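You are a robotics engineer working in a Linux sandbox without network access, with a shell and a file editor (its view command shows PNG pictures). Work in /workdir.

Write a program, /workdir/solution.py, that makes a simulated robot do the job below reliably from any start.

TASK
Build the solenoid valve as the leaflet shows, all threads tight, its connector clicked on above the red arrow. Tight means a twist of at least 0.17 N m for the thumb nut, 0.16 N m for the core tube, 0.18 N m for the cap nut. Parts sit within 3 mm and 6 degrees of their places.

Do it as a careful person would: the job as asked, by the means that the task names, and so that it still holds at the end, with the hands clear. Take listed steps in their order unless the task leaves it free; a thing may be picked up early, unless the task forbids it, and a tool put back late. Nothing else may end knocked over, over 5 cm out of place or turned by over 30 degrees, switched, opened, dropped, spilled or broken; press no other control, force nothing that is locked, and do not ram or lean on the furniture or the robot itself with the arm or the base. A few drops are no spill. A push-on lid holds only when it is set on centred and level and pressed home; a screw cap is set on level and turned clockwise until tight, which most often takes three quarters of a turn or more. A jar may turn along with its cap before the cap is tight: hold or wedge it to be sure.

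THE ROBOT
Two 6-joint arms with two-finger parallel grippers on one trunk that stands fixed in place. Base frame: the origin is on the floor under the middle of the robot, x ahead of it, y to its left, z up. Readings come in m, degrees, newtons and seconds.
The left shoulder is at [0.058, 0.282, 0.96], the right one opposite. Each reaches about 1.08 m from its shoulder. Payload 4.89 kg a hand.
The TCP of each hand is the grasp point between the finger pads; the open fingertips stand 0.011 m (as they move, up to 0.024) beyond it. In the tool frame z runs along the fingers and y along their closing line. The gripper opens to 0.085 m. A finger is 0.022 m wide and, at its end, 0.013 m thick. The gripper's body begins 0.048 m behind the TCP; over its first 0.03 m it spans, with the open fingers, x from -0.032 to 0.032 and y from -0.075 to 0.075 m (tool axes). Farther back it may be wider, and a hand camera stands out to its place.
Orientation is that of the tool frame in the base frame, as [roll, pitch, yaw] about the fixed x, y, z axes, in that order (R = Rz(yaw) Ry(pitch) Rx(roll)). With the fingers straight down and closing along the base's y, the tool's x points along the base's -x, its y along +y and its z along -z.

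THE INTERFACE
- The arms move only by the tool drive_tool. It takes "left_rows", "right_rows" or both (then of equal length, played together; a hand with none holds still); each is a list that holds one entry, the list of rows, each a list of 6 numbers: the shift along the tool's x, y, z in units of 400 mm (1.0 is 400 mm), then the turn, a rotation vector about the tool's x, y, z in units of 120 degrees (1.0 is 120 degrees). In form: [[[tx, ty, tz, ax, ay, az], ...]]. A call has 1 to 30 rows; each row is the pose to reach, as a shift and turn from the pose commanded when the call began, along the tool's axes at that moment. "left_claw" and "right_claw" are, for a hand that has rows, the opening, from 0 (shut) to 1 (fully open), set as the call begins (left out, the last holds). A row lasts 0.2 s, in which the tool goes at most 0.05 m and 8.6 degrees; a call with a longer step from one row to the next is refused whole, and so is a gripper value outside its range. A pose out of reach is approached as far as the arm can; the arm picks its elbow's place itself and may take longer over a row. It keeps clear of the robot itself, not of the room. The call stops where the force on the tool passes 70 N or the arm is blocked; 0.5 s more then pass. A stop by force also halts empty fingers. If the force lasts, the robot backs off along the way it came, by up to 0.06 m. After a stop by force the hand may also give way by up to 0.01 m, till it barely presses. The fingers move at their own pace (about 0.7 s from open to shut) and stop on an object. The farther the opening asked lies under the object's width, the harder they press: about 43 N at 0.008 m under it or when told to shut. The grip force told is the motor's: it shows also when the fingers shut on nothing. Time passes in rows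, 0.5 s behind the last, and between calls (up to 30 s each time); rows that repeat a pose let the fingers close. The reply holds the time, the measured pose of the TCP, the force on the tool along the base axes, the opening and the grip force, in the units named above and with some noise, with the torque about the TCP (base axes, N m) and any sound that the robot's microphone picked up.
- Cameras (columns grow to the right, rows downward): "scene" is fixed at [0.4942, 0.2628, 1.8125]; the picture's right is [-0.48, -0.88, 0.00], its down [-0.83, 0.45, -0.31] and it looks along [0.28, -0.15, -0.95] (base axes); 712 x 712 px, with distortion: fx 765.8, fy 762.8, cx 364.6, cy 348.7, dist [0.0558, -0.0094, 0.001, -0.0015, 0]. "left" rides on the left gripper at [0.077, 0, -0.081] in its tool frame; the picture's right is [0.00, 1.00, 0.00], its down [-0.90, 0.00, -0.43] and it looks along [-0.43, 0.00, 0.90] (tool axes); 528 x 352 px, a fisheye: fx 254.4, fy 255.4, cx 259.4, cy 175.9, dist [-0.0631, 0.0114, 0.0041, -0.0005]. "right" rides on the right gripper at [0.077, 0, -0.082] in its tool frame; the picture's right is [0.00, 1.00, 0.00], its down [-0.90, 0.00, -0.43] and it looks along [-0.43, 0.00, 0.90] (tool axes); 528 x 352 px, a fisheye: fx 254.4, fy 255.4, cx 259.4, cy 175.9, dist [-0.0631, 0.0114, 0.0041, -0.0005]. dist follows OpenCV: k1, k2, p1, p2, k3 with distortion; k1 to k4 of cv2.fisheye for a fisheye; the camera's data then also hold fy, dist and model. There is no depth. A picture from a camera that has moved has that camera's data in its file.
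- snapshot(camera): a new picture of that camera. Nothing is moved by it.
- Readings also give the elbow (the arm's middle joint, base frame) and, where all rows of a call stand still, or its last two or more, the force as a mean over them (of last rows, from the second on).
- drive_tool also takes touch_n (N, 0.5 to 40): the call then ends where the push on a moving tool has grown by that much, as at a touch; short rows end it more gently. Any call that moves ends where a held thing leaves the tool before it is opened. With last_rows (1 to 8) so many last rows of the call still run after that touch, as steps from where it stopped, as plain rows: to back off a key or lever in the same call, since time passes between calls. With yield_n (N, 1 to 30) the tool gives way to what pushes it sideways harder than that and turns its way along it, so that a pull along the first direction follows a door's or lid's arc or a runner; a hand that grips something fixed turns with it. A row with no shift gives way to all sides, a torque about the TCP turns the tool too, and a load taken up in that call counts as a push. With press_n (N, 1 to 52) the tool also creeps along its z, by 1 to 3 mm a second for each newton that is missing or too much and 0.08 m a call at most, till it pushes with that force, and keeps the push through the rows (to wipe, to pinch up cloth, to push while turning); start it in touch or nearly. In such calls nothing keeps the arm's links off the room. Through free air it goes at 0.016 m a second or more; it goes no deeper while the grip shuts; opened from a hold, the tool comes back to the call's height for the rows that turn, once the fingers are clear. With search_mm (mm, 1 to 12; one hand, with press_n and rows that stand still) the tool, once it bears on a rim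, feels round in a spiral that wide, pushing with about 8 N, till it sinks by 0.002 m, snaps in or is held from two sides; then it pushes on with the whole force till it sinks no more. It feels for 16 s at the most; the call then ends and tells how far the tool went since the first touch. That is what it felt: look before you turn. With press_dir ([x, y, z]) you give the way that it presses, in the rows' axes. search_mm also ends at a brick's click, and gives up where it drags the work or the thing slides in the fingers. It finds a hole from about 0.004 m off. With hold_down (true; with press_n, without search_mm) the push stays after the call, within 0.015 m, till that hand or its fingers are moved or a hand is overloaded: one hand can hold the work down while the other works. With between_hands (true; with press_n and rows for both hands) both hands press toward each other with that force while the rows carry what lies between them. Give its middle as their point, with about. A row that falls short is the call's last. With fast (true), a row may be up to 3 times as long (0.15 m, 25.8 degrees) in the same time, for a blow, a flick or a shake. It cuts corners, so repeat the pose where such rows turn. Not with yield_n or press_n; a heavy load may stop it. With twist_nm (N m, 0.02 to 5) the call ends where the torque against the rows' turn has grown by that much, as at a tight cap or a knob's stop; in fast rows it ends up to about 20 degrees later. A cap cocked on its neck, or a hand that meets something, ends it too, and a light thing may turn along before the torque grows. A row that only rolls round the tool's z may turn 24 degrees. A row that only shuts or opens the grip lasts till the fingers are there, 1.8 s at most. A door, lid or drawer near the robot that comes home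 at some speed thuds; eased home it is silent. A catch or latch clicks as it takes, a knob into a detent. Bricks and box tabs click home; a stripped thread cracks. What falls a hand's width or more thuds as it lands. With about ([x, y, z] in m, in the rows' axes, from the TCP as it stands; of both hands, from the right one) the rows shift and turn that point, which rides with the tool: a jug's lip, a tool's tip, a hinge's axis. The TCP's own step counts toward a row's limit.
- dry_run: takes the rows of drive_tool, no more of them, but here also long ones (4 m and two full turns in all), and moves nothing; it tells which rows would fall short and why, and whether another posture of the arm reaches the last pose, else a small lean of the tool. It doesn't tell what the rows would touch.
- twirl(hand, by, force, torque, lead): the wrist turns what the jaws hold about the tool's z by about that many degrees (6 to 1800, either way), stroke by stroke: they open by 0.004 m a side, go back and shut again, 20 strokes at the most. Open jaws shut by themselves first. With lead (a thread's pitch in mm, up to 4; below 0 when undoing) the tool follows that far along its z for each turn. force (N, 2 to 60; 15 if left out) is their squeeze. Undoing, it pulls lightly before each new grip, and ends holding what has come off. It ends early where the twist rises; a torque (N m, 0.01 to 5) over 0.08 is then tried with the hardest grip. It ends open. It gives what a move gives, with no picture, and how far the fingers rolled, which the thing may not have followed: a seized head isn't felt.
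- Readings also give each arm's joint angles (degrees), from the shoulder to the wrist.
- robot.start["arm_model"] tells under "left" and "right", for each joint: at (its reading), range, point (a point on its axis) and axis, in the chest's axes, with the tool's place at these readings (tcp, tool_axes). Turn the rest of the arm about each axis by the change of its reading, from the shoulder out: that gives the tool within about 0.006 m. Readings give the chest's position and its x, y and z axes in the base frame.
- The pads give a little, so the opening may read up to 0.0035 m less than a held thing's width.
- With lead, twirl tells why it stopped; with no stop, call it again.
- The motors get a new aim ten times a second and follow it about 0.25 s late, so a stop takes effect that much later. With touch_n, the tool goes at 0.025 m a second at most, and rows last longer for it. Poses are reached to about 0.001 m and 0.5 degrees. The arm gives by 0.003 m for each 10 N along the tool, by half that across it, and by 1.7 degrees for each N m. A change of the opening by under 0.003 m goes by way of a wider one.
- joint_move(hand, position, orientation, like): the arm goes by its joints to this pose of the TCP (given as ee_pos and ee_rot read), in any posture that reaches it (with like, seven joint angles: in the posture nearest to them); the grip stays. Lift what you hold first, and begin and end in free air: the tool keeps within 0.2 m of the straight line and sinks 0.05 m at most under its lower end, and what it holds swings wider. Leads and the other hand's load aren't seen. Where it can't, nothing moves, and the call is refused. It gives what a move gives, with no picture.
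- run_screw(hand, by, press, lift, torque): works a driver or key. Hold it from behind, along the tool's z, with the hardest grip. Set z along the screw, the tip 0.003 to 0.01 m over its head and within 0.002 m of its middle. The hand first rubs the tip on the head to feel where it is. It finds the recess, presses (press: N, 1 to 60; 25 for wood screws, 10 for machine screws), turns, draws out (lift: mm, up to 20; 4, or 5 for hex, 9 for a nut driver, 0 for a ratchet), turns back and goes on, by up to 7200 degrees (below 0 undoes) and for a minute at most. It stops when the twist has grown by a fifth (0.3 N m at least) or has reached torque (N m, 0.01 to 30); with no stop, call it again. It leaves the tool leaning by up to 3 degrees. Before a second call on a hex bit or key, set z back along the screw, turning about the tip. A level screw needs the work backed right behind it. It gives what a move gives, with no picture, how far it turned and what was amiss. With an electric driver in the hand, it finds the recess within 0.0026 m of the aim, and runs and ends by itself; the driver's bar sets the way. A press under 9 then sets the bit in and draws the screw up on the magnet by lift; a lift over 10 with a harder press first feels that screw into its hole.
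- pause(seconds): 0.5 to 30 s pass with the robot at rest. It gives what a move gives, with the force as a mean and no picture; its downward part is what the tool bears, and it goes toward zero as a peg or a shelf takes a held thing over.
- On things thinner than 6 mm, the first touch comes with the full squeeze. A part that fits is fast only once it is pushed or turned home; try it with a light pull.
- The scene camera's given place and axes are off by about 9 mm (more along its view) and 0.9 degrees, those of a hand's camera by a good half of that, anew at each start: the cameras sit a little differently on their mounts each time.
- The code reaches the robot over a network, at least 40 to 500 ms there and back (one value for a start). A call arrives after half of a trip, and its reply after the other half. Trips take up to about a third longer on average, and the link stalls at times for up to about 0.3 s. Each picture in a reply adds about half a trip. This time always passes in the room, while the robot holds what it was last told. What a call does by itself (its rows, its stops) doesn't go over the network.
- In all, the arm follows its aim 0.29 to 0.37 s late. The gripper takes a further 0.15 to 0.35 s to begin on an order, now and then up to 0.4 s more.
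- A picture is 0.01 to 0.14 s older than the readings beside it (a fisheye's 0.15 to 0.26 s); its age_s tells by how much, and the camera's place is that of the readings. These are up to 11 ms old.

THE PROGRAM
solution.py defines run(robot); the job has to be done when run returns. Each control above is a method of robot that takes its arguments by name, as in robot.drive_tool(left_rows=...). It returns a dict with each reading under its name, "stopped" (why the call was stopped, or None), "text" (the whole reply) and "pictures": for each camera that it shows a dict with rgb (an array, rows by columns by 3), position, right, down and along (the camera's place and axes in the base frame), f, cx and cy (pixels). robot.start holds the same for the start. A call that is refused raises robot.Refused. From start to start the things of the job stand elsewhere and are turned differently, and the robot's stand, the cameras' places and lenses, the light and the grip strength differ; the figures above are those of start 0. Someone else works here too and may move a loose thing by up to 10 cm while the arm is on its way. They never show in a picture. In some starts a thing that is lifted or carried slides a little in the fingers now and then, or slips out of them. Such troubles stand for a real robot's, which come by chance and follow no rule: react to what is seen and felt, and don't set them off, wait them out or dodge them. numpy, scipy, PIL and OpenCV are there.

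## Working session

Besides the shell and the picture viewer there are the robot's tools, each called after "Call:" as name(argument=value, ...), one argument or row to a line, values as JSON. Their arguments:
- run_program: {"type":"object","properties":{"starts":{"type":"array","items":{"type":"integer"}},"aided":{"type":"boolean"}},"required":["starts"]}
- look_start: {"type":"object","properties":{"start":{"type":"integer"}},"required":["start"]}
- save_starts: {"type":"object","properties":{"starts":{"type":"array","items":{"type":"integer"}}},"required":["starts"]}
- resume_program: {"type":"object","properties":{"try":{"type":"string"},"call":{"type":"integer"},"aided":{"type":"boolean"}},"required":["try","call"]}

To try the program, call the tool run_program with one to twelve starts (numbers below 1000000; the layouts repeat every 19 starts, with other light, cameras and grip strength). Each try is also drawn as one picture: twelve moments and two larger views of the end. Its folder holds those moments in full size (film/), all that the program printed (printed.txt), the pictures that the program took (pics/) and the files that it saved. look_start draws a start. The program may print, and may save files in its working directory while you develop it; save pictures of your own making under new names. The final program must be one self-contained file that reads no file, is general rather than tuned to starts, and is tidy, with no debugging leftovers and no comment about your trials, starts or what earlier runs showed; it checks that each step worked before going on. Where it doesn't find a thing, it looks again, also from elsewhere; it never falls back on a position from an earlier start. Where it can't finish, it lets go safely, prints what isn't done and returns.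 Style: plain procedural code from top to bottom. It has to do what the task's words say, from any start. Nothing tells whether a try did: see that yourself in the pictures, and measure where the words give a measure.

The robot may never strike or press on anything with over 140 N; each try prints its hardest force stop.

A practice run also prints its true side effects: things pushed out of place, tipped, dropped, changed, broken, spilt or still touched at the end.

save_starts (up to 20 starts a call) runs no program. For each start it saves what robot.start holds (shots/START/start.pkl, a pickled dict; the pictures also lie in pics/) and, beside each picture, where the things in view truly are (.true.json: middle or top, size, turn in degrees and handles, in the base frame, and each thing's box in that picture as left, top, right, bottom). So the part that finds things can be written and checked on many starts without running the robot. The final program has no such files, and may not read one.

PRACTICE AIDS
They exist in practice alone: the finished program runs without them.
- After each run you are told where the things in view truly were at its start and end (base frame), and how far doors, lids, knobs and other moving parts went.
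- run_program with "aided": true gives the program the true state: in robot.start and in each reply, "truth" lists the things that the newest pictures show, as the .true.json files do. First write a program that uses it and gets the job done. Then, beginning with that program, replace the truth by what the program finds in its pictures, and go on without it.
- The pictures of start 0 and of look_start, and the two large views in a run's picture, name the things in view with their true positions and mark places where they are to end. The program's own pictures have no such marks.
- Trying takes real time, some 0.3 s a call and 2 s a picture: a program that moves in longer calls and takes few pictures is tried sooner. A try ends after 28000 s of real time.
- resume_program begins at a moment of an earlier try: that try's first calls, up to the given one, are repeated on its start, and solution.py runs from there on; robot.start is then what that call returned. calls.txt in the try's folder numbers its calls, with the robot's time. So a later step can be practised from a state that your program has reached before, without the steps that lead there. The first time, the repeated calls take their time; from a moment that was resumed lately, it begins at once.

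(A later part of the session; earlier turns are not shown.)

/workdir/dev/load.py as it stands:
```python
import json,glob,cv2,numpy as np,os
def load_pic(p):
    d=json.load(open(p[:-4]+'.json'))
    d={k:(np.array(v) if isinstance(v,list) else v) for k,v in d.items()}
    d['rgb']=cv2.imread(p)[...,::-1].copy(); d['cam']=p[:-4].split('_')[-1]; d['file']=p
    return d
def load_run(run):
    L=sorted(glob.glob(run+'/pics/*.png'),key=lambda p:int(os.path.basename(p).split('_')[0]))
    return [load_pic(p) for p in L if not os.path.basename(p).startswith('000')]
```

```bash
cd /workdir && ls && wc -l src/*.py dev/*.py && cat src/a_head.py
```

```text
dev
pics
runs
shots
solution.py
src
start0
tmp
  151 src/a_head.py
  136 src/b_vision.py
   80 src/c_motion.py
   37 dev/base.py
   17 dev/cal1.py
   24 dev/cal2.py
   23 dev/cam.py
   28 dev/ex1.py
   36 dev/ex2.py
   24 dev/ex3.py
   35 dev/ex4.py
   42 dev/geo.py
    9 dev/load.py
   52 dev/mot.py
  122 dev/proto.py
   33 dev/rec.py
   26 dev/t1.py
    8 dev/t2.py
   36 dev/tools.py
  115 dev/vis.py
 1034 total
"""Builds the solenoid valve of the leaflet. Lengths are in mm, angles in degrees."""
import math
from functools import lru_cache
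from types import SimpleNamespace

import cv2
import numpy as np
from scipy.spatial.transform import Rotation

HANDS = ('left', 'right')
S = SimpleNamespace()   # the robot, its newest readings and all that has been found out


# ---------------------------------------------------------------- frames and shapes

def frame(shift=(0, 0, 0), turn=(0, 0, 0)):
    T = np.eye(4)
    T[:3, :3] = cv2.Rodrigues(np.radians(np.asarray(turn, float)))[0]
    T[:3, 3] = shift
    return T


def inv(T):
    return np.linalg.inv(T)


def apply(T, points):
    return points @ T[:3, :3].T + T[:3, 3]


def wrap(angle, period=360):
    return (angle + period / 2) % period - period / 2


def norm(v):
    return np.linalg.norm(v, axis=-1)


def yaw_of(T):
    return math.degrees(math.atan2(T[1, 0], T[0, 0]))


def tilt_of(T):
    return math.degrees(math.acos(np.clip(T[2, 2], -1, 1)))


def heading(yaw):
    return np.array([math.cos(math.radians(yaw)), math.sin(math.radians(yaw)), 0])


def box(half_x, half_y, corner, z0, z1, x=0, y=0):
    """A shape is a tuple of such upright prisms; the last number tells solid from hollow."""
    return x, y, half_x, half_y, corner, z0, z1, 1


def rod(radius, z0, z1, x=0):
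    return box(radius, radius, radius, z0, z1, x)


def bore(radius, z0, z1, x=0):
    return x, 0, radius, radius, radius, z0 - 0.01, z1 + 0.01, -1


def inside(shape, P, skin=0.15):
    found = np.zeros(P.shape[:-1], bool)
    for x, y, hx, hy, corner, z0, z1, sign in shape:
        off = np.hypot(np.maximum(abs(P[..., 0] - x) - hx + corner, 0),
                       np.maximum(abs(P[..., 1] - y) - hy + corner, 0)) - corner
        hit = (off < -sign * skin) & (P[..., 2] > z0 + sign * skin) & (P[..., 2] < z1 - sign * skin)
        found = found | hit if sign > 0 else found & ~hit
    return found


@lru_cache(None)
def outline(prism, step):
    """Evenly spaced points round a prism's cross-section, and the tangents there."""
    x, y, hx, hy, corner = prism[:5]
    angle = (np.arange(257) + 0.5) * np.pi / 128
    normal = np.c_[np.cos(angle), np.sin(angle)]
    path = (x, y) + np.sign(normal) * (hx - corner, hy - corner) + corner * normal
    run = np.r_[0, np.cumsum(norm(np.diff(path, axis=0)))]
    at = np.linspace(0, run[-1], 4 * max(3, round(run[-1] / step / 4)), endpoint=False)
    points, ahead = (np.c_[np.interp(s, run, path[:, 0]), np.interp(s, run, path[:, 1])] for s in (at, at + 0.05))
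    return points, (ahead - points) / norm(ahead - points)[:, None]


def seen_edges(shape, eye, step):
    """Points and tangents of the rims and side contours that an eye can see (shape's frame)."""
    points, tangents = [], []
    for prism in shape:
        rim, along = outline(prism, step)
        for z in prism[5:7]:
            points.append(np.c_[rim, np.full(len(rim), z)])
            tangents.append(np.c_[along, np.zeros(len(rim))])
        if prism[7] > 0:
            fine = outline(prism, 0.5)[0]
            ray, middle = fine - eye[:2], prism[:2] - eye[:2]
            side = np.arctan2(middle[0] * ray[:, 1] - middle[1] * ray[:, 0], ray @ middle)
            heights = np.arange(prism[5] + step / 2, prism[6], step)
            for i in (side.argmin(), side.argmax()):
                points.append(np.c_[np.tile(fine[i], (len(heights), 1)), heights])
                tangents.append(np.tile((0, 0, 1.0), (len(heights), 1)))
    points, tangents = np.vstack(points), np.vstack(tangents)
    ray = (eye - points) / norm(eye - points)[:, None]
    keep = inside(shape, points, -0.2) & (norm(np.cross(ray, tangents)) > 0.3) & ~hidden(shape, points, eye)
    return points[keep], tangents[keep]


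def hidden(shape, points, eye):
    ray = (eye - points) / norm(eye - points)[:, None]
    return inside(shape, points[:, None] + np.r_[0, np.geomspace(0.6, 90, 28)][:, None] * ray[:, None]).any(1)


def tip_reach(gap):
    """How far the fingertips stand beyond the TCP."""
    return math.sqrt(57.15 ** 2 - (gap / 2 - 5.85) ** 2) - 32.85


def hand_shape(gap):
    """Fingers, links, body and camera in the tool frame."""
    tip = tip_reach(gap)
    fingers = [box(11.5, 7, 1, tip - 40, tip, 0, side * (gap / 2 + 6.5)) for side in (-1, 1)]
    knuckles = [box(14, 10, 1, tip - 45, tip - 24, 0, side * (gap / 2 + 16)) for side in (-1, 1)]
    links = [box(20, 17, 1, -70, tip - 38, 0, side * (gap / 2 + 16)) for side in (-1, 1)]
    return (*fingers, *knuckles, *links, box(38, 55, 20, -130, -48), rod(60, -300, -130))


# ---------------------------------------------------------------- the parts

STUD = 48.4     # the studs' distance from the valve's axis
PLUG = 36.4     # the plug's distance from the coil's axis, on the side of the red arrow (-y)

SHAPES = {
    'valve body': (box(85, 48, 0.5, 0, 7.5), box(60.2, 28.1, 4, 7.5, 39.8), bore(20.2, 34.2, 39.8),
                   bore(10, 16.5, 34.2), rod(3, 39.8, 59.3, STUD), rod(3, 39.8, 59.3, -STUD)),
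    'strainer': (rod(9.1, 15, 16.8), rod(8.3, 0, 15), bore(6.5, 1, 16.8)),
    'diaphragm': (rod(18.9, 0.3, 3), rod(13, 3, 5), rod(5.8, 5, 16.6)),
    'large spring': (rod(8.4, 0, 16.5), bore(7, 0, 16.5)),
    'valve bonnet': (box(60.1, 28, 4, 0, 7.5), rod(17.6, 7.5, 21.2), rod(10.5, 21.2, 29.5), bore(8, 22, 29.5),
                     bore(3.75, 0, 7.5, STUD), bore(3.75, 0, 7.5, -STUD)),
    'thumb nut': (rod(12.1, 10.1, 22), rod(6.4, 0, 10.1), bore(3.4, 0, 22)),
    'plunger': (rod(6.8, 0, 31.8), rod(3.4, 31.8, 38.5)),
    'small spring': (rod(5.9, 0, 14.5), bore(4.7, 0, 14.5)),
    'core tube': (rod(16.5, 0, 12.1), rod(9.4, 12.1, 60.7), rod(3.3, 60.7, 73.7)),
    'valve coil': (box(22, 22, 6, 0, 41.9), box(13.7, 13.4, 1, 0, 11.4, 0, -35.4),
                   box(7, 4.7, 1, 11.4, 18.8, 0, -PLUG), bore(10.2, 0, 41.9)),
    'coil ring': (rod(16, 0, 8.4), bore(10.5, 0, 8.4)),
    'cap nut': (rod(13.6, 0, 11.4), rod(9, 11.4, 14.8)),
    'connector': (box(12.7, 10.85, 1.5, 0, 29.7), box(5.3, 5.5, 1, 14.5, 21.5, 0, -16.3), rod(3.7, 29.7, 29.9)),
    'holder': (box(28.1, 14, 3, 0, 11.6), bore(7.9, 0, 11.6)),
}
```

```bash
cd /workdir && cat src/b_vision.py src/c_motion.py
```

```text
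# ---------------------------------------------------------------- pictures

def make_view(hand, picture, tool_pose, gap):
    """A picture with its camera and a map of its edges' directions (as doubled angles)."""
    given = np.eye(4)
    u, _, v = np.linalg.svd(np.array([picture['right'], picture['down'], picture['along']]).T)
    given[:3, :3], given[:3, 3] = u @ v, np.asarray(picture['position']) * 1000
    rgb = picture['rgb'].astype(np.float32)
    level = np.sqrt(cv2.GaussianBlur(rgb, (0, 0), 0.6) + 10)
    gx, gy = cv2.Scharr(level, -1, 1, 0) / 16, cv2.Scharr(level, -1, 0, 1) / 16
    energy = (gx * gx + gy * gy).sum(2)
    field = np.dstack([(gx * gx - gy * gy).sum(2), (2 * gx * gy).sum(2)]) / (energy + 0.35)[..., None]
    return SimpleNamespace(hand=hand, given=given, rgb=rgb, field=field, energy=energy, tool=tool_pose, gap=gap,
                           focal=np.array([picture['f'], picture['fy']]), dist=np.asarray(picture['dist']),
                           centre=np.array([picture['cx'], picture['cy']]))


def camera(view):
    return view.given @ S.mount[view.hand]


def pixels(view, Q):
    """Fisheye projection of points given in the camera's frame."""
    k = view.dist
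    r = np.hypot(Q[..., 0], Q[..., 1]) + 1e-9
    angle = np.arctan2(r, Q[..., 2])
    a2 = angle * angle
    scale = angle * (1 + a2 * (k[0] + a2 * (k[1] + a2 * (k[2] + a2 * k[3])))) / r
    return Q[..., :2] * scale[..., None] * view.focal + view.centre


def sample(image, uv, how=cv2.INTER_LINEAR):
    return cv2.remap(image, uv.astype(np.float32), None, how)


def in_sight(view, points):
    """Which of these base-frame points lie in the picture and are not behind the hand."""
    eye = camera(view)
    Q = apply(inv(eye), points)
    uv = pixels(view, Q)
    framed = ((uv > 4) & (uv < np.array(view.rgb.shape[1::-1]) - 5)).all(1) & (Q[:, 2] > 0.52 * norm(Q))
    local = apply(inv(view.tool), np.vstack([points, eye[:3, 3]]))
    ray = local[:-1] - local[-1]
    ranges = np.minimum(np.arange(55, 135, 3.0), norm(ray)[:, None] - 0.5)
    along = local[-1] + ranges[..., None] * (ray / norm(ray)[:, None])[:, None]
    return framed & ~inside(hand_shape(view.gap)[:-1], along).any(1)


def model_edges(view, shape, pose, step, cover=()):
    """The edges of a posed shape in a view: points, pixels, pixel normals, and the pixels' change with the points."""
    eye = camera(view)
    points, tangents = seen_edges(shape, apply(inv(pose), eye[:3, 3]), step)
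    points, tangents = apply(pose, points), tangents @ pose[:3, :3].T
    keep = in_sight(view, points)
    for other, other_pose in cover:
        keep &= ~hidden(other, apply(inv(other_pose), points), apply(inv(other_pose), eye[:3, 3]))
    points, tangents = points[keep], tangents[keep]
    uv = pixels(view, apply(inv(eye), points))
    slope = (pixels(view, apply(inv(eye), points[:, None] + 0.01 * np.eye(3))) - uv[:, None]) / 0.01
    along = np.einsum('ni,nij->nj', tangents, slope)
    return points, uv, np.c_[-along[:, 1], along[:, 0]] / norm(along)[:, None], slope


def edge_support(view, uv, normals, field=None):
    """For each point: near 1 where the picture has an edge with that normal, near 0 on plain or rough ground."""
    found = sample(view.field if field is None else field, uv)
    return found[..., 0] * (normals[:, 0] ** 2 - normals[:, 1] ** 2) + found[..., 1] * 2 * normals.prod(1)


def edge_offsets(view, uv, normals, window):
    """How far along its normal the edge near each point lies, in pixels, and how sure that is."""
    s = np.arange(-2.5 * window - 1, 2.5 * window + 1.01, 0.25)
    profile = sample(view.rgb, uv[:, None] + s[:, None] * normals[:, None], cv2.INTER_CUBIC)
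    rise = norm(profile[:, 4:] - profile[:, :-4]) / np.sqrt(profile.mean(2).clip(0)[:, 2:-2] + 10)
    weight = rise ** 3 * np.exp(-0.5 * (s[2:-2] / window) ** 2) + 1e-9
    weight /= weight.sum(1)[:, None]
    peak = (weight * rise).sum(1)
    return weight @ s[2:-2], peak ** 2 / (peak ** 2 + 1.5 ** 2)


def support(views, shape, pose, cover=()):
    """The share of a posed shape's edges that the views bear out."""
    found = [edge_support(view, uv[None], normals)[0] for view in views
             for _, uv, normals, _ in [model_edges(view, shape, pose, 1.5, cover)] if len(uv)]
    return float(np.concatenate(found).mean()) if found else 0.0


def slide(views, shape, pose, reach, step=1.0, cover=()):
    """The best level shift of a pose, searched on a grid; gives the pose and its support."""
    ticks = np.arange(-reach, reach + 0.1, step)
    shifts = np.stack(np.meshgrid(ticks, ticks), -1).reshape(-1, 2)
    total, count = np.zeros(len(shifts)), 1e-6
    for view in views:
        _, uv, normals, slope = model_edges(view, shape, pose, max(2.0, shape[0][2] / 10), cover)
        if len(uv):
            blur = 0.5 * step * float(np.abs(slope[:, :2]).max())
            field = cv2.GaussianBlur(view.field, (0, 0), blur)
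            total += edge_support(view, uv + np.tensordot(shifts, slope[:, :2], (1, 1)), normals, field).sum(1)
            count += len(uv)
    best = total.argmax()
    return frame((*shifts[best], 0)) @ pose, total[best] / count


def fit(views, shape, pose, give, windows=(2, 1.5, 1, 1, 0.7, 0.7), cover=(), mount_give=(0,) * 6):
    """Draws a pose onto the pictured edges. give: how far it may go along and about x, y, z (base axes).
    With mount_give the camera's seat on the hand is fitted too."""
    stiffness = 0.5 / (np.r_[give, mount_give] + 1e-6) ** 2
    gone = np.zeros(12)
    for window in windows:
        rows, offsets, weights = [], [], []
        for view in views:
            points, uv, normals, slope = model_edges(view, shape, pose, 1.0 + shape[0][2] / 60, cover)
            if len(uv):
                pull = np.einsum('nij,nj->ni', slope, normals)
                eye = camera(view)
                on_camera = pull @ eye[:3, :3]
                rows.append(np.c_[pull, np.radians(np.cross(points - pose[:3, 3], pull)),
                                  -on_camera, -np.radians(np.cross(apply(inv(eye), points), on_camera))])
                offset, sure = edge_offsets(view, uv, normals, window)
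                offsets.append(offset)
                weights.append(sure)
        if not rows:
            break
        J, offset, sure = np.vstack(rows), np.concatenate(offsets), np.concatenate(weights)
        change = np.zeros(12)
        for _ in range(3):
            weight = sure / (1 + ((offset - J @ change) / (0.6 * window)) ** 2)
            change = np.linalg.solve(J.T @ (J * weight[:, None]) + np.diag(stiffness),
                                     J.T @ (weight * offset) - stiffness * gone)
        gone += change
        pose = frame(pose[:3, 3] + change[:3], change[3:6]) @ frame(-pose[:3, 3]) @ pose
        if any(mount_give):
            S.mount[views[0].hand] = S.mount[views[0].hand] @ frame(change[6:9], change[9:])
    return pose


# ---------------------------------------------------------------- moving a hand

class Trouble(Exception):
    """A step did not go as meant."""


def tool(hand):
    pose = frame(np.array(S.last[hand + '_ee_pos']) * 1000)
    pose[:3, :3] = Rotation.from_euler('xyz', S.last[hand + '_ee_rot'], degrees=True).as_matrix()
    return pose


def gap(hand):
    return S.last[hand + '_finger_gap'] * 1000


def force(hand):
    return np.array(S.last.get(hand + '_mean force') or S.last[hand + '_contact_force'])


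def tool_at(stance):
    """A stance is x, y, z, yaw and lean. With yaw 0 the camera is on the robot's side and lean tips the fingers ahead."""
    return frame(stance[:3], (0, 0, stance[3])) @ frame(turn=(0, 180 - stance[4], 0))


def stance_of(hand):
    pose, joints = tool(hand), S.last[hand + '_joint angles']
    wound = (joints[6] - joints[0]) * (1 if hand == 'left' else -1)
    yaw = wound + wrap(math.degrees(math.atan2(-pose[0, 1], pose[1, 1])) - wound)
    return np.r_[pose[:3, 3], yaw, math.degrees(math.atan2(-pose[2, 0], -pose[2, 2]))]


def drive(hand, steps, opening=None, **stops):
    """Plays poses given relative to the tool; tells why the call stopped early, if it did."""
    rows = [[*(T[:3, 3] / 400), *(Rotation.from_matrix(T[:3, :3]).as_rotvec(degrees=True) / 120)] for T in steps]
    order = {hand + '_rows': [np.round(rows, 7).tolist()]}
    if opening is not None:
        order[hand + '_claw'] = float(np.clip(opening / 85, 0, 1))
    S.last = S.robot.drive_tool(**order, **stops)
    return S.last['stopped']


def move(hand, goal, pace=45, rest=0, opening=None, **stops):
    """Goes straight to a stance, at pace mm a row."""
    while True:
        start, back = stance_of(hand), inv(tool(hand))
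        way = np.asarray(goal, float) - start
        count = max(1, math.ceil(norm(way[:3]) / pace), math.ceil(norm(way[3:]) / 7.8))
        steps = [back @ tool_at(start + way * k / count) for k in range(1, min(count, 22) + 1)]
        stopped = drive(hand, steps + steps[-1:] * rest, opening, **stops)
        if stopped or count <= 22:
            return stopped


def shift(hand, way, pace=45, rest=0, opening=None, **stops):
    """Shifts the tool along the base axes without turning it."""
    way = tool(hand)[:3, :3].T @ way
    count = int(np.clip(math.ceil(norm(way) / pace), 1, 30 - rest))
    steps = [frame(way * k / count) for k in range(1, count + 1)]
    return drive(hand, steps + steps[-1:] * rest, opening, **stops)


def set_fingers(hand, opening):
    return drive(hand, [np.eye(4)] * 3, opening)


def centre(hand, point, goal, within):
    """Nudges the tool till its point stands over the goal. Single moves scatter, so the readings decide."""
    for attempt in range(25):
        miss = goal - apply(tool(hand), point)
        if norm(miss[:2]) < within * (1 + attempt / 25) and abs(miss[2]) < 1:
            return
        shift(hand, miss * (0.8, 0.8, abs(miss[2]) > 0.7), rest=1)


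def look(hand):
    picture = S.robot.snapshot(camera=hand)['pictures'][hand]
    return make_view(hand, picture, tool(hand), gap(hand))
```

```bash
cd /workdir && cat dev/rec.py dev/proto.py dev/tools.py
```

```text
# ---- development recorder
import pickle as _pickle, time as _time
np.set_printoptions(precision=2, suppress=True, linewidth=200)
REC = []
class Spy:
    def __init__(self, robot):
        self.r = robot; self.start = robot.start; self.Refused = robot.Refused; self.n = 0; self.truth = robot.start.get('truth'); self.tag = ''
    def __getattr__(self, name):
        def call(**kw):
            self.n += 1
            r = getattr(self.r, name)(**kw)
            if name == 'snapshot':
                h = kw['camera']; p = dict(r['pictures'][h]); self.truth = r.get('truth')
                p.update(cam=h, n=self.n, truth=r.get('truth'), tag=self.tag)
                if h != 'scene': p.update(tool=tool(h), gap=gap(h), mount=S.mount[h].copy())
                p['rgb'] = cv2.imencode('.png', p['rgb'])[1]
                with open('views.pkl', 'ab') as f: _pickle.dump(p, f)
            else:
                hs = [h for h in HANDS if h + '_rows' in kw or kw.get('hand') == h] or HANDS
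                with open('log.txt', 'a') as f:
                    for h in hs:
                        extra = [l for l in r['text'].split('\n') if not l.startswith(('t:', 'left_', 'right_', 'chest', 'left joints', 'right joints'))]
                        rows = kw.get(h + '_rows')
                        print(self.n, r['t'], name[:5], h[0], {k: (round(v, 3) if isinstance(v, float) else v) for k, v in kw.items() if 'rows' not in k and k != 'hand'} or '', '' if rows is None else '%d %s' % (len(rows[0]), np.round(np.array(rows[0][-1]) * ([400] * 3 + [120] * 3), 1)),
                              '->', np.round(np.array(r[h + '_ee_pos']) * 1000, 1), r[h + '_ee_rot'], 'F', r.get(h + '_mean force') or r[h + '_contact_force'], 'T', r[h + '_wrist_torque'], 'g', round(r[h + '_finger_gap'] * 1000, 1), r[h + '_finger_force'], ' | '.join(extra), file=f)
            return r
        return call
def say(*a):
    S.robot.tag = ' '.join(str(x) for x in a)
    print('[%d %.0fs]' % (S.robot.n, S.last['t']), *a, flush=True)
    with open('log.txt', 'a') as f: print('#', *a, file=f)

# name: width, fingertips' height on the part, mouth height, seat height, squeeze
GRIP = {
    'strainer': (18.2, 11, 34.2, 17),
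    'diaphragm': (11.6, 8.5, 39.8, 34.2),
    'large spring': (16.8, 6, 50.8, 39.2),
    'valve bonnet': (35.2, 10, 60, 39.8),
    'thumb nut': (24.2, 15, 60, 47.3),
    'plunger': (13.6, 18, 69.5, 61),
    'small spring': (11.8, 4, 99.5, 93),
    'core tube': (18.8, 40, 108, 61),
    'valve coil': (44, 22, 135, 73),
    'coil ring': (32, 2, 122, 115),
    'cap nut': (27.2, 3, 135, 123.4),
    'connector': (25.4, 15, 92, 84.5),
}
def truth_pose(t):
    a = t['yaw']; off = {'connector': 5.5, 'valve coil': 13.5}.get(t['name'], 0)
    return frame(np.r_[np.array(t['centre'][:2]) * 1000, 740], (0, 0, a)) @ frame((0, off, 0))
def true_now(name):
    S.robot.snapshot(camera='scene')
    return [t for t in S.robot.truth if t['name'] == name]
def rise(h, z):
    s = stance_of(h)
    if s[2] < z - 1: shift(h, [0, 0, z - s[2]])
def calibrate(h, pose):
    views = []; c = pose[:3, 3]
    for dx, dy, z, yaw, lean in ((0, 0, 90, -100, 0), (0, 0, 90, -20, 0), (0, -60, 110, -20, 0), (-30, 0, 100, 0, 35), (0, 60, 110, 20, 0), (0, 0, 90, 70, 0), (0, 0, 90, 160, 0), (-60, 0, 150, 160, 0)):
        move(h, [c[0] + dx, c[1] + dy, c[2] + z, yaw, lean], rest=2); views.append(look(h))
    B = SHAPES['valve body']
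    best = []
    for dx in (-8, 0, 8):
        for dy in (-8, 0, 8):
            S.mount[h] = frame((dx, dy, 0))
            p = fit(views[::2], B, pose, (9, 9, 3, 0, 0, 3), (6, 4, 3, 2), mount_give=(5, 5, 5, .5, .5, .5))
            best.append((support(views[::2], B, p), S.mount[h], p))
    _, S.mount[h], pose = max(best, key=lambda b: b[0])
    pose = fit(views, B, pose, (9, 9, 3, 0, 0, 3), (3, 2, 2, 1.5, 1, 1, 1, .7, .7, .7), mount_give=(5, 5, 5, .5, .5, .5))
    say('calibrated', h, pose[:3, 3], yaw_of(pose), S.mount[h][:3, 3], support(views, B, pose))
    return pose

def build(name, t, stud=0):
    pose = truth_pose(t); shape = SHAPES[name]; width, tips, mouth, seat = GRIP[name]
    h = 'left' if pose[1, 3] > 60 else 'right'; other = HANDS[h == 'left']
    if abs(stance_of(other)[1]) < 350:
        rise(other, 960); move(other, [500, 420 if other == 'left' else -420, 1000, 0, 0])
    body = S.body[h]; z0 = body[2, 3]; pose[2, 3] = z0
    square = name in ('valve coil', 'connector')
    yaw = wrap(yaw_of(pose) + 90, 180) if square else 0
    top = max(p[6] for p in shape); c = pose[:3, 3]
    say('pick', name, h)
    rise(h, 930); move(h, [c[0], c[1], 930, yaw + 90, 0], opening=85)
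    views = []
    for y in (yaw + 90, yaw):
        move(h, [c[0], c[1], z0 + max(top + 22, 45), y, 0], rest=2); views.append(look(h))
    give = (5, 5, 0, 0, 0, 3 if square or 'bonnet' in name else 0)
    pose, sc = slide(views, shape, pose, 5)
    if sc < 0.25:
        t = true_now(name)[0]; say('moved', t)
        return build(name, t, stud)
    pose = fit(views, shape, pose, give); c = pose[:3, 3]
    say('found', c, yaw_of(pose), support(views, shape, pose))
    if square: yaw = wrap(yaw_of(pose) + 90, 180)
    z = z0 + tips + tip_reach(width)
    move(h, [c[0], c[1], z0 + top + 30, yaw, 0], opening=width + 12, rest=2)
    shift(h, np.r_[c[:2], z] - tool(h)[:3, 3], pace=5, touch_n=4)
    centre(h, np.zeros(3), np.r_[c[:2], z], 0.4)
    set_fingers(h, width - (3.5 if 'spring' in name else 8))
    held = inv(tool(h)) @ pose; held[1, 3] = 0
    say('held', held[:3, 3], gap(h)); look(h)
    shift(h, [0, 0, 20], pace=10)
    target = body @ frame((stud * STUD, -PLUG if name == 'connector' else 0, 0))
    turn = wrap(yaw_of(target) - yaw_of(pose), 360 if square else 180) if square or 'bonnet' in name else 0
    yaw = wrap(yaw + turn)
    up = z0 + max(S.top, 75) + 15 + held[2, 3]
    rise(h, up)
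    move(h, [*target[:2, 3], up, yaw, 0], pace=25, rest=1)
    foot = held[:3, 3]
    move(h, [*target[:2, 3], z0 + mouth + 12 + held[2, 3], yaw, 0], pace=15, rest=2)
    say('hover'); look(h)
    centre(h, foot, np.r_[target[:2, 3], z0 + mouth + 2], 0.25)
    lowest = max(seat, 41 - tips) if name == 'strainer' else seat - 3
    while True:
        miss = np.r_[target[:2, 3], z0 + lowest] - apply(tool(h), foot)
        if miss[2] > -0.6: break
        stop = shift(h, [0, 0, max(miss[2], -8)], pace=2, rest=1, touch_n=3)
        p = apply(tool(h), foot) - target[:3, 3]
        say('  down', p, force(h), bool(stop))
        if stop: break
        if norm(p[:2]) > 0.45: centre(h, foot, np.r_[target[:2, 3], apply(tool(h), foot)[2]], 0.3)
    look(h)
    if name in ('thumb nut', 'core tube', 'cap nut'):
        for k in range(8):
            S.last = S.robot.twirl(hand=h, by=360, lead=1.0, torque=0.25)
            say('  twirl', S.last['stopped'], apply(tool(h), foot) - target[:3, 3], [l for l in S.last['text'].split('\n') if not l.startswith(('t:', 'left', 'right', 'chest'))])
            look(h); print([t for t in S.robot.truth if t['name'] in (name, 'valve body')])
            if S.last['stopped']: break
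    elif name == 'connector':
        for n in (8, 15, 25):
            drive(h, [np.eye(4)] * 8, press_n=n)
            say('  press', n, apply(tool(h), foot) - target[:3, 3], force(h), [l for l in S.last['text'].split('\n') if not l.startswith(('t:', 'left', 'right', 'chest'))])
            if 'click' in S.last['text']: break
        shift(h, [0, 0, -force(h)[2] * -0.3])
    set_fingers(h, width + 8)
    S.top = max(S.top, seat + top)
    rise(h, z0 + S.top + 30); set_fingers(h, 85)
    say('placed', name); look(h)
    print([t for t in S.robot.truth if t['name'] in (name, 'valve body')])

def run(robot):
    S.robot = Spy(robot); S.last = robot.start; S.mount = {h: np.eye(4) for h in HANDS}; S.body = {}; S.top = 60
    tr = robot.start['truth']
    by = lambda n: [t for t in tr if t['name'] == n]
    for h in HANDS: move(h, [500, 420 if h == 'left' else -420, 1000, 0, 0])
    for h in HANDS:
        p = truth_pose(tr[0]); move(h, [p[0, 3], p[1, 3], 900, 0, 0])
        S.body[h] = calibrate(h, p)
        rise(h, 930); move(h, [500, 420 if h == 'left' else -420, 1000, 0, 0])
    for n in GRIP:
        for k, t in enumerate(by(n)):
            build(n, t, (1, -1)[k] if n == 'thumb nut' else 0)
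    for h in HANDS: rise(h, 1000)
import sys, glob, json, os, pickle, time
sys.path.insert(0, '/workdir/dev')
from load import *
def source(*names):
    return ''.join(open(f).read() for f in sorted(glob.glob('/workdir/src/*.py')) if not names or os.path.basename(f)[0] in names)
exec(compile(source(), 'sol', 'exec'), globals())
np.set_printoptions(precision=2, suppress=True, linewidth=200)
NOM = np.eye(4); NOM[:3, :3] = np.array([[0, 1, 0], [-.9022, 0, -.4313], [-.4313, 0, .9022]]).T; NOM[:3, 3] = [77.2, 0, -81.5]
def V(pic):
    v = make_view(pic['cam'], pic, pic.get('tool'), pic.get('gap', 85))
    if v.tool is None: v.tool = v.given @ inv(NOM)
    v.pic = pic
    return v
def draw(v, shape, pose, centre=(0, 0, 0), half=30, n=300, cover=(), text=None):
    T = inv(camera(v)); c = apply(T @ pose, np.array(centre, float)); d = c / norm(c)
    r = np.cross([0, 1, 0], d); r /= norm(r); dn = np.cross(d, r); r, dn = -r, -dn
    g = np.linspace(-half, half, n)
    im = sample(v.rgb, pixels(v, c + g[None, :, None] * r + g[:, None, None] * dn), cv2.INTER_CUBIC).clip(0, 255)
    im = (255 * (im / 255) ** 0.7).astype(np.uint8)[..., ::-1].copy()
    if shape:
        Q = apply(T, model_edges(v, shape, pose, 1.8, cover)[0])
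        Q = Q * (norm(c) / (Q @ d))[:, None] - c
        for a, b in zip(Q @ r, Q @ dn): cv2.circle(im, (int(((a + half) / 2 / half * (n - 1)) * 16), int(((b + half) / 2 / half * (n - 1)) * 16)), 12, (0, 0, 255), -1, cv2.LINE_AA, 4)
    if text: cv2.putText(im, text, (2, 12), 0, 0.42, (0, 255, 255), 1, cv2.LINE_AA)
    return im
def sheet(ims, cols, path='/workdir/tmp/a.png'):
    ims = list(ims)
    while len(ims) % cols: ims.append(ims[0] * 0)
    cv2.imwrite(path, np.vstack([np.hstack(ims[i:i + cols]) for i in range(0, len(ims), cols)]))
def views_of(run):
    out = []
    with open(glob.glob('/workdir/runs/%s*/views.pkl' % run)[0], 'rb') as f:
        while True:
            try: p = pickle.load(f)
            except EOFError: return out
            p['rgb'] = cv2.imdecode(p['rgb'], 1); out.append(p)
```

View /workdir/start0/pics/000_scene.png

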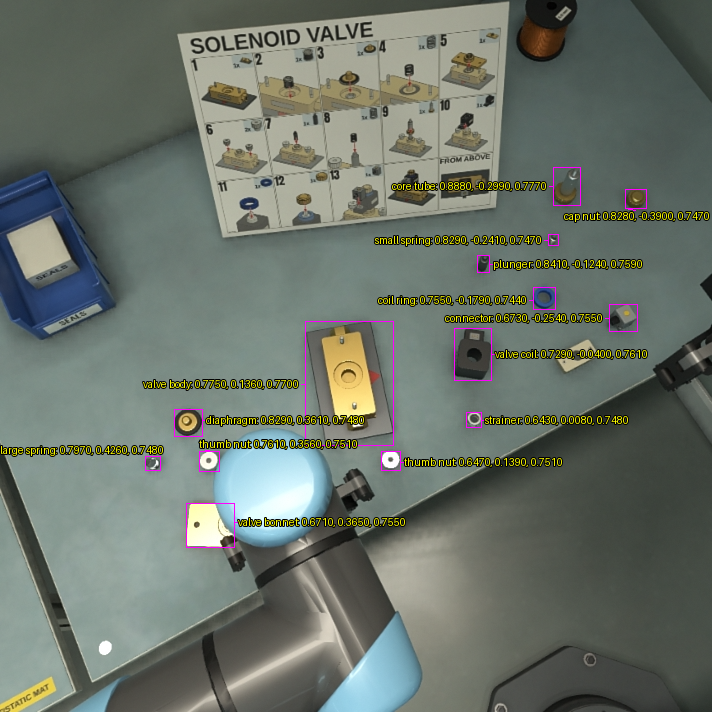

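```bash
cd /workdir && awk '/^# pick thumb nut/{c++} c>=2' runs/010_start4/log.txt | head -40 | cut -c1-230; ls runs/010_start4 | head; grep -n "plunger" runs/010_start4/printed.txt | head -5 | cut -c1-300
```

```text
# pick thumb nut left
239 510.7 drive l {'left_claw': 1.0} 12 [-152.4 -253.6   72.4   -0.2    0.1  -90. ] -> [650.8 167.4 929.4] [-180.0, 0.1, -89.9] F [-0.4, 0.1, 0.1] T [-0.01, 0.03, 0.0] g 85.0 0.1 
240 512.6 drive l  6 [  1.7  -0.2 145.6   0.    0.1   0.1] -> [650.3 166.3 783.1] [179.9, 0.1, -89.9] F [0.32, -0.12, -0.53] T [0.0, -0.04, 0.01] g 85.1 0.0 
242 516.2 drive l  14 [ 0.3 -0.7 -0.7  0.2 -0.  90.1] -> [650.5 165.4 784.9] [-179.9, 0.1, 179.8] F [0.07, 0.09, -0.14] T [-0.01, -0.03, -0.01] g 84.7 0.1 
# found [651.35 166.67 738.84] 168.99999999999994 0.6778677862346985
244 517.9 drive l {'left_claw': 0.426} 3 [-0.9  1.3 -5.9 -0.1  0.1 -0.2] -> [651.4 166.3 790.7] [-179.9, 0.2, 179.8] F [0.15, -0.2, -0.01] T [-0.01, 0.0, -0.02] g 36.5 0.1 
245 519.2 drive l {'touch_n': 4} 3 [ 0.1  0.4 12.9  0.   0.   0. ] -> [651.  166.1 778. ] [-179.9, 0.2, 179.8] F [0.3, -0.1, -0.5] T [-0.01, -0.03, 0.04] g 36.5 0.1 
246 520.3 drive l  2 [-0.3  0.5  0.   0.   0.   0. ] -> [651.5 167.4 778. ] [-179.9, 0.2, 179.8] F [-0.6, 1.1, -0.7] T [0.03, 0.02, 0.0] g 36.5 0.1 
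247 521.4 drive l  2 [ 0.1 -0.6  0.   0.   0.   0. ] -> [652.  166.8 778.1] [-179.9, 0.1, 179.8] F [0.0, -0.2, -0.9] T [-0.02, 0.02, -0.04] g 36.5 0.0 
248 522.5 drive l  2 [ 0.5 -0.1 -0.   0.   0.   0. ] -> [652.  166.8 778.2] [-179.9, 0.2, 179.8] F [0.0, 0.9, -0.5] T [-0.01, -0.02, 0.03] g 36.5 0.1 
249 523.6 drive l  2 [ 0.5 -0.1 -0.   0.   0.   0. ] -> [650.6 166.8 778.4] [-179.9, 0.2, 179.8] F [-0.3, -0.8, -0.3] T [-0.01, 0.01, -0.01] g 36.5 0.1 
250 524.7 drive l  2 [-0.6 -0.1  0.   0.   0.   0. ] -> [652.1 166.7 778.1] [-179.9, 0.1, 179.8] F [-0.5, 0.8, 0.3] T [0.03, -0.01, 0.01] g 36.5 0.1 
251 525.7 drive l  2 [ 0.6 -0.  -0.   0.   0.   0. ] -> [651.2 166.1 778.3] [-179.9, 0.2, 179.8] F [-0.4, -0.6, 0.3] T [0.02, 0.0, 0.01] g 36.5 0.0 
252 526.8 drive l  2 [-0.1  0.5 -0.   0.   0.   0. ] -> [650.6 166.8 778.2] [-179.9, 0.2, 179.8] F [0.4, 0.3, -1.2] T [0.01, -0.01, 0.03] g 36.5 0.0 
253 528.0 drive l  2 [-0.6 -0.1  0.   0.   0.   0. ] -> [651.4 167.4 778.2] [-179.9, 0.1, 179.8] F [-0.6, -1.0, 0.4] T [0.03, 0.0, -0.01] g 36.5 0.0 
254 529.0 drive l  2 [ 0.  -0.6  0.   0.   0.   0. ] -> [651.3 166.1 778.1] [-179.9, 0.1, 179.8] F [1.3, -0.4, -0.2] T [0.01, -0.06, -0.04] g 36.5 0.2 
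255 530.1 drive l  2 [-0.   0.5 -0.   0.   0.   0. ] -> [652.  166.6 778.1] [-179.9, 0.1, 179.8] F [-0.4, 0.5, 0.1] T [0.0, 0.01, -0.01] g 36.5 0.0 
256 531.2 drive l  2 [ 0.5  0.1 -0.   0.   0.   0. ] -> [651.5 167.6 778.2] [-179.9, 0.2, 179.8] F [-0.8, -0.1, -0.7] T [0.0, 0.02, -0.02] g 36.5 0.1 
257 532.3 drive l  2 [ 0.1 -0.7  0.   0.   0.   0. ] -> [651.1 165.8 778.3] [-179.9, 0.1, 179.8] F [0.2, -0.3, 0.3] T [-0.03, 0.0, 0.04] g 36.5 0.1 
258 533.4 drive l  2 [-0.2  0.7 -0.   0.   0.   0. ] -> [651.1 165.8 778.3] [-179.9, 0.2, 179.8] F [-0.7, -0.2, 0.5] T [0.01, 0.0, 0.0] g 36.5 0.1 
259 534.4 drive l  2 [-0.2  0.7 -0.   0.   0.   0. ] -> [651.4 167.4 777.2] [-179.9, 0.2, 179.8] F [0.3, 0.0, -0.2] T [-0.02, -0.01, 0.02] g 36.5 0.0 
260 535.5 drive l  2 [ 0.  -0.6  0.   0.   0.   0. ] -> [651.4 167.4 777.2] [-179.9, 0.2, 179.8] F [-0.3, 0.2, 0.1] T [0.02, -0.03, -0.01] g 36.5 0.0 
261 536.6 drive l  2 [ 0.  -0.6  0.   0.   0.   0. ] -> [651.4 167.4 777.2] [-179.9, 0.2, 179.8] F [0.2, 1.0, 0.2] T [0.0, 0.02, -0.02] g 36.5 0.1 
262 537.8 drive l  2 [ 0.  -0.6  0.   0.   0.   0. ] -> [651.4 166.  777.4] [-179.9, 0.2, 179.8] F [0.3, -0.1, -0.1] T [0.02, -0.02, 0.02] g 36.5 0.1 
263 538.9 drive l  2 [ 0.   0.5 -0.   0.   0.   0. ] -> [651.4 166.  777.5] [-179.9, 0.2, 179.8] F [-0.3, 0.8, 0.6] T [0.01, -0.01, 0.01] g 36.5 0.1 
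264 540.5 drive l {'left_claw': 0.191} 3 [0. 0. 0. 0. 0. 0.] -> [651.6 166.5 777.4] [-179.8, 0.1, 179.8] F [0.24, -0.03, 0.29] T [-0.02, 0.01, -0.01] g 24.4 28.6 
# held [ 0.32  0.   38.56] 24.400000000000002
266 542.6 drive l  2 [ -0.   -0.1 -20.    0.    0.    0. ] -> [651.5 166.8 797.1] [-179.8, 0.1, 179.8] F [-0.5, -0.1, -0.1] T [-0.01, -0.02, 0.01] g 24.4 28.9 
267 543.7 drive l  2 [ -0.1  -0.2 -70.3   0.    0.    0. ] -> [650.5 165.6 868. ] [-179.8, 0.1, 179.9] F [-0.9, 0.6, -0.8] T [0.02, -0.01, -0.02] g 24.4 29.2 
268 546.2 drive l  9 [-112.8 -134.     1.3   -0.2    0.1   -0.1] -> [764.3  31.  866.5] [179.8, -0.1, 179.8] F [-0.1, -0.2, -0.1] T [0.01, 0.01, 0.0] g 24.4 28.6 
269 547.7 drive l  4 [ 1.2  0.3 17.1  0.2 -0.1 -0.2] -> [763.5  32.1 849.5] [-179.8, 0.1, -179.6] F [0.08, -0.06, -0.71] T [0.01, -0.02, -0.01] g 24.4 29.2 
# hover
271 549.0 drive l  2 [ 0.2 -0.4 10.1  0.   0.   0. ] -> [762.7  31.4 839.7] [-179.8, 0.1, -179.6] F [-0.4, -0.5, -1.3] T [0.01, 0.02, 0.01] g 24.4 28.9 
272 550.0 drive l  2 [-0.5  0.1  0.   0.   0.   0. ] -> [763.4  30.6 839.5] [-179.8, 0.1, -179.7] F [0.5, 0.3, -0.3] T [-0.01, -0.02, 0.0] g 24.4 28.4 
273 551.1 drive l  2 [ 0.1  0.7 -0.   0.   0.   0. ] -> [763.8  32.2 839.5] [-179.8, 0.1, -179.6] F [-0.3, 0.7, -0.4] T [-0.01, -0.01, 0.01] g 24.4 29.2 
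274 552.2 drive l  2 [ 0.4 -0.5  0.   0.   0.   0. ] -> [763.8  32.2 839.4] [-179.8, 0.1, -179.7] F [1.0, -0.4, -1.2] T [0.0, 0.03, 0.01] g 24.4 28.5 
275 553.3 drive l  2 [ 0.4 -0.5  0.   0.   0.   0. ] -> [763.4  30.9 839.2] [-179.8, 0.1, -179.6] F [0.5, 0.0, 0.1] T [-0.03, -0.03, 0.0] g 24.4 28.6 
276 554.4 drive l  2 [ 0.1  0.5 -0.   0.   0.   0. ] -> [763.   31.6 838.9] [-179.8, 0.1, -179.6] F [-0.5, 0.7, -0.1] T [0.0, -0.01, 0.01] g 24.4 28.3 
277 556.2 drive l {'touch_n': 3} 5 [0. 0. 8. 0. 0. 0.] -> [762.9  31.7 831.8] [-179.8, 0.2, -179.6] F [1.6, 0.0, -3.5] T [-0.01, -0.05, 0.01] g 24.4 28.7 stopped in row 5 (left hand): the force on the tool changed by as much as wa
#   down [-0.31  0.17 54.4 ] [ 1.6  0.  -3.5] True
calls.txt
film
film.png
log.txt
pics
printed.txt
solution.py
views.pkl
79:[296 754s] pick plunger left
80:[304 767s] moved {'name': 'plunger', 'centre': [0.631, 0.112, 0.747], 'size': [0.014, 0.014, 0.039], 'yaw': -89.0, 'tilt': 90, 'foot_top_z': [0.739, 0.755]}
81:[304 767s] pick plunger left
82:[311 777s] moved {'name': 'plunger', 'centre': [0.631, 0.112, 0.747], 'size': [0.014, 0.014, 0.039], 'yaw': -89.0, 'tilt': 90, 'foot_top_z': [0.739, 0.755]}
83:[311 777s] pick plunger left
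```

```bash
cd /workdir && cat > tmp/q.py <<'E'
import sys; sys.path.insert(0,'dev')
import pickle, glob
with open('runs/010_start4/views.pkl','rb') as f:
    last=None
    for i in range(140):
        p=pickle.load(f)
        t=[x for x in (p['truth'] or []) if x['name']=='plunger']
        if t and str(t[0]['centre'])!=last:
            last=str(t[0]['centre']); print(i,p['n'],p['cam'],p['tag'][:40],t[0])
        if p['n']>310: break
E
python3 tmp/q.py; cat shots/4/pics/000_scene.true.json | head -c 3000
```

```text
0 5 left  {'name': 'plunger', 'centre': [0.655, 0.113, 0.759], 'size': [0.014, 0.014, 0.039], 'yaw': -97.0, 'tilt': 0, 'foot_top_z': [0.74, 0.779]}
54 243 left pick thumb nut left {'name': 'plunger', 'centre': [0.631, 0.112, 0.747], 'size': [0.014, 0.014, 0.039], 'yaw': -89.0, 'tilt': 90, 'foot_top_z': [0.739, 0.755]}
{"time_s": 0.0, "things": [{"name": "valve body", "centre": [0.767, 0.079, 0.77], "size": [0.17, 0.096, 0.06], "yaw": 85.0, "tilt": 0, "foot_top_z": [0.74, 0.8], "box": [229, 340, 352, 460]}, {"name": "strainer", "centre": [0.697, 0.323, 0.748], "size": [0.018, 0.018, 0.017], "yaw": 7.0, "tilt": 0, "foot_top_z": [0.74, 0.757]}, {"name": "diaphragm", "centre": [0.877, 0.171, 0.748], "size": [0.038, 0.038, 0.017], "yaw": -161.0, "tilt": 0, "foot_top_z": [0.74, 0.757], "box": [185, 388, 211, 413]}, {"name": "large spring", "centre": [0.754, 0.313, 0.748], "size": [0.017, 0.017, 0.017], "yaw": 173.0, "tilt": 0, "foot_top_z": [0.74, 0.757]}, {"name": "valve bonnet", "centre": [0.89, 0.284, 0.755], "size": [0.12, 0.056, 0.03], "yaw": 22.0, "tilt": 0, "foot_top_z": [0.74, 0.77], "box": [92, 423, 183, 482]}, {"name": "plunger", "centre": [0.655, 0.113, 0.759], "size": [0.014, 0.014, 0.039], "yaw": -97.0, "tilt": 0, "foot_top_z": [0.74, 0.779], "box":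 [329, 456, 339, 467]}, {"name": "small spring", "centre": [0.732, -0.33, 0.747], "size": [0.012, 0.012, 0.015], "yaw": -15.0, "tilt": 0, "foot_top_z": [0.74, 0.755], "box": [466, 217, 474, 227]}, {"name": "valve coil", "centre": [0.812, -0.07, 0.761], "size": [0.044, 0.071, 0.042], "yaw": 11.0, "tilt": 0, "foot_top_z": [0.74, 0.782], "box": [308, 286, 349, 334]}, {"name": "coil ring", "centre": [0.788, -0.224, 0.744], "size": [0.032, 0.032, 0.009], "yaw": -174.0, "tilt": 0, "foot_top_z": [0.74, 0.749], "box": [394, 239, 414, 259]}, {"name": "thumb nut", "centre": [0.626, 0.041, 0.751], "size": [0.025, 0.025, 0.022], "yaw": 29.0, "tilt": 0, "foot_top_z": [0.74, 0.762], "box": [372, 427, 388, 444]}, {"name": "thumb nut", "centre": [0.651, 0.166, 0.751], "size": [0.025, 0.025, 0.022], "yaw": 169.0, "tilt": 0, "foot_top_z": [0.74, 0.762]}, {"name": "core tube", "centre": [0.896, -0.334, 0.777], "size": [0.034, 0.034, 0.074], "yaw": 173.0, "tilt": 0, "foot_top_z": [0.74, 0.814], "box": [383, 139, 404, 175]}, {"name": "cap nut", "centre": [0.702, -0.086, 0.747], "size": [0.028, 0.028, 0.015], "yaw": -82.0, "tilt": 0, "foot_top_z": [0.74, 0.755], "box": [383, 334, 401, 353]}, {"name": "connector", "centre": [0.637, -0.32, 0.755], "size": [0.026, 0.033, 0.03], "yaw": -104.0, "tilt": 0, "foot_top_z": [0.74, 0.77], "box": [501, 243, 525, 269]}]}
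```

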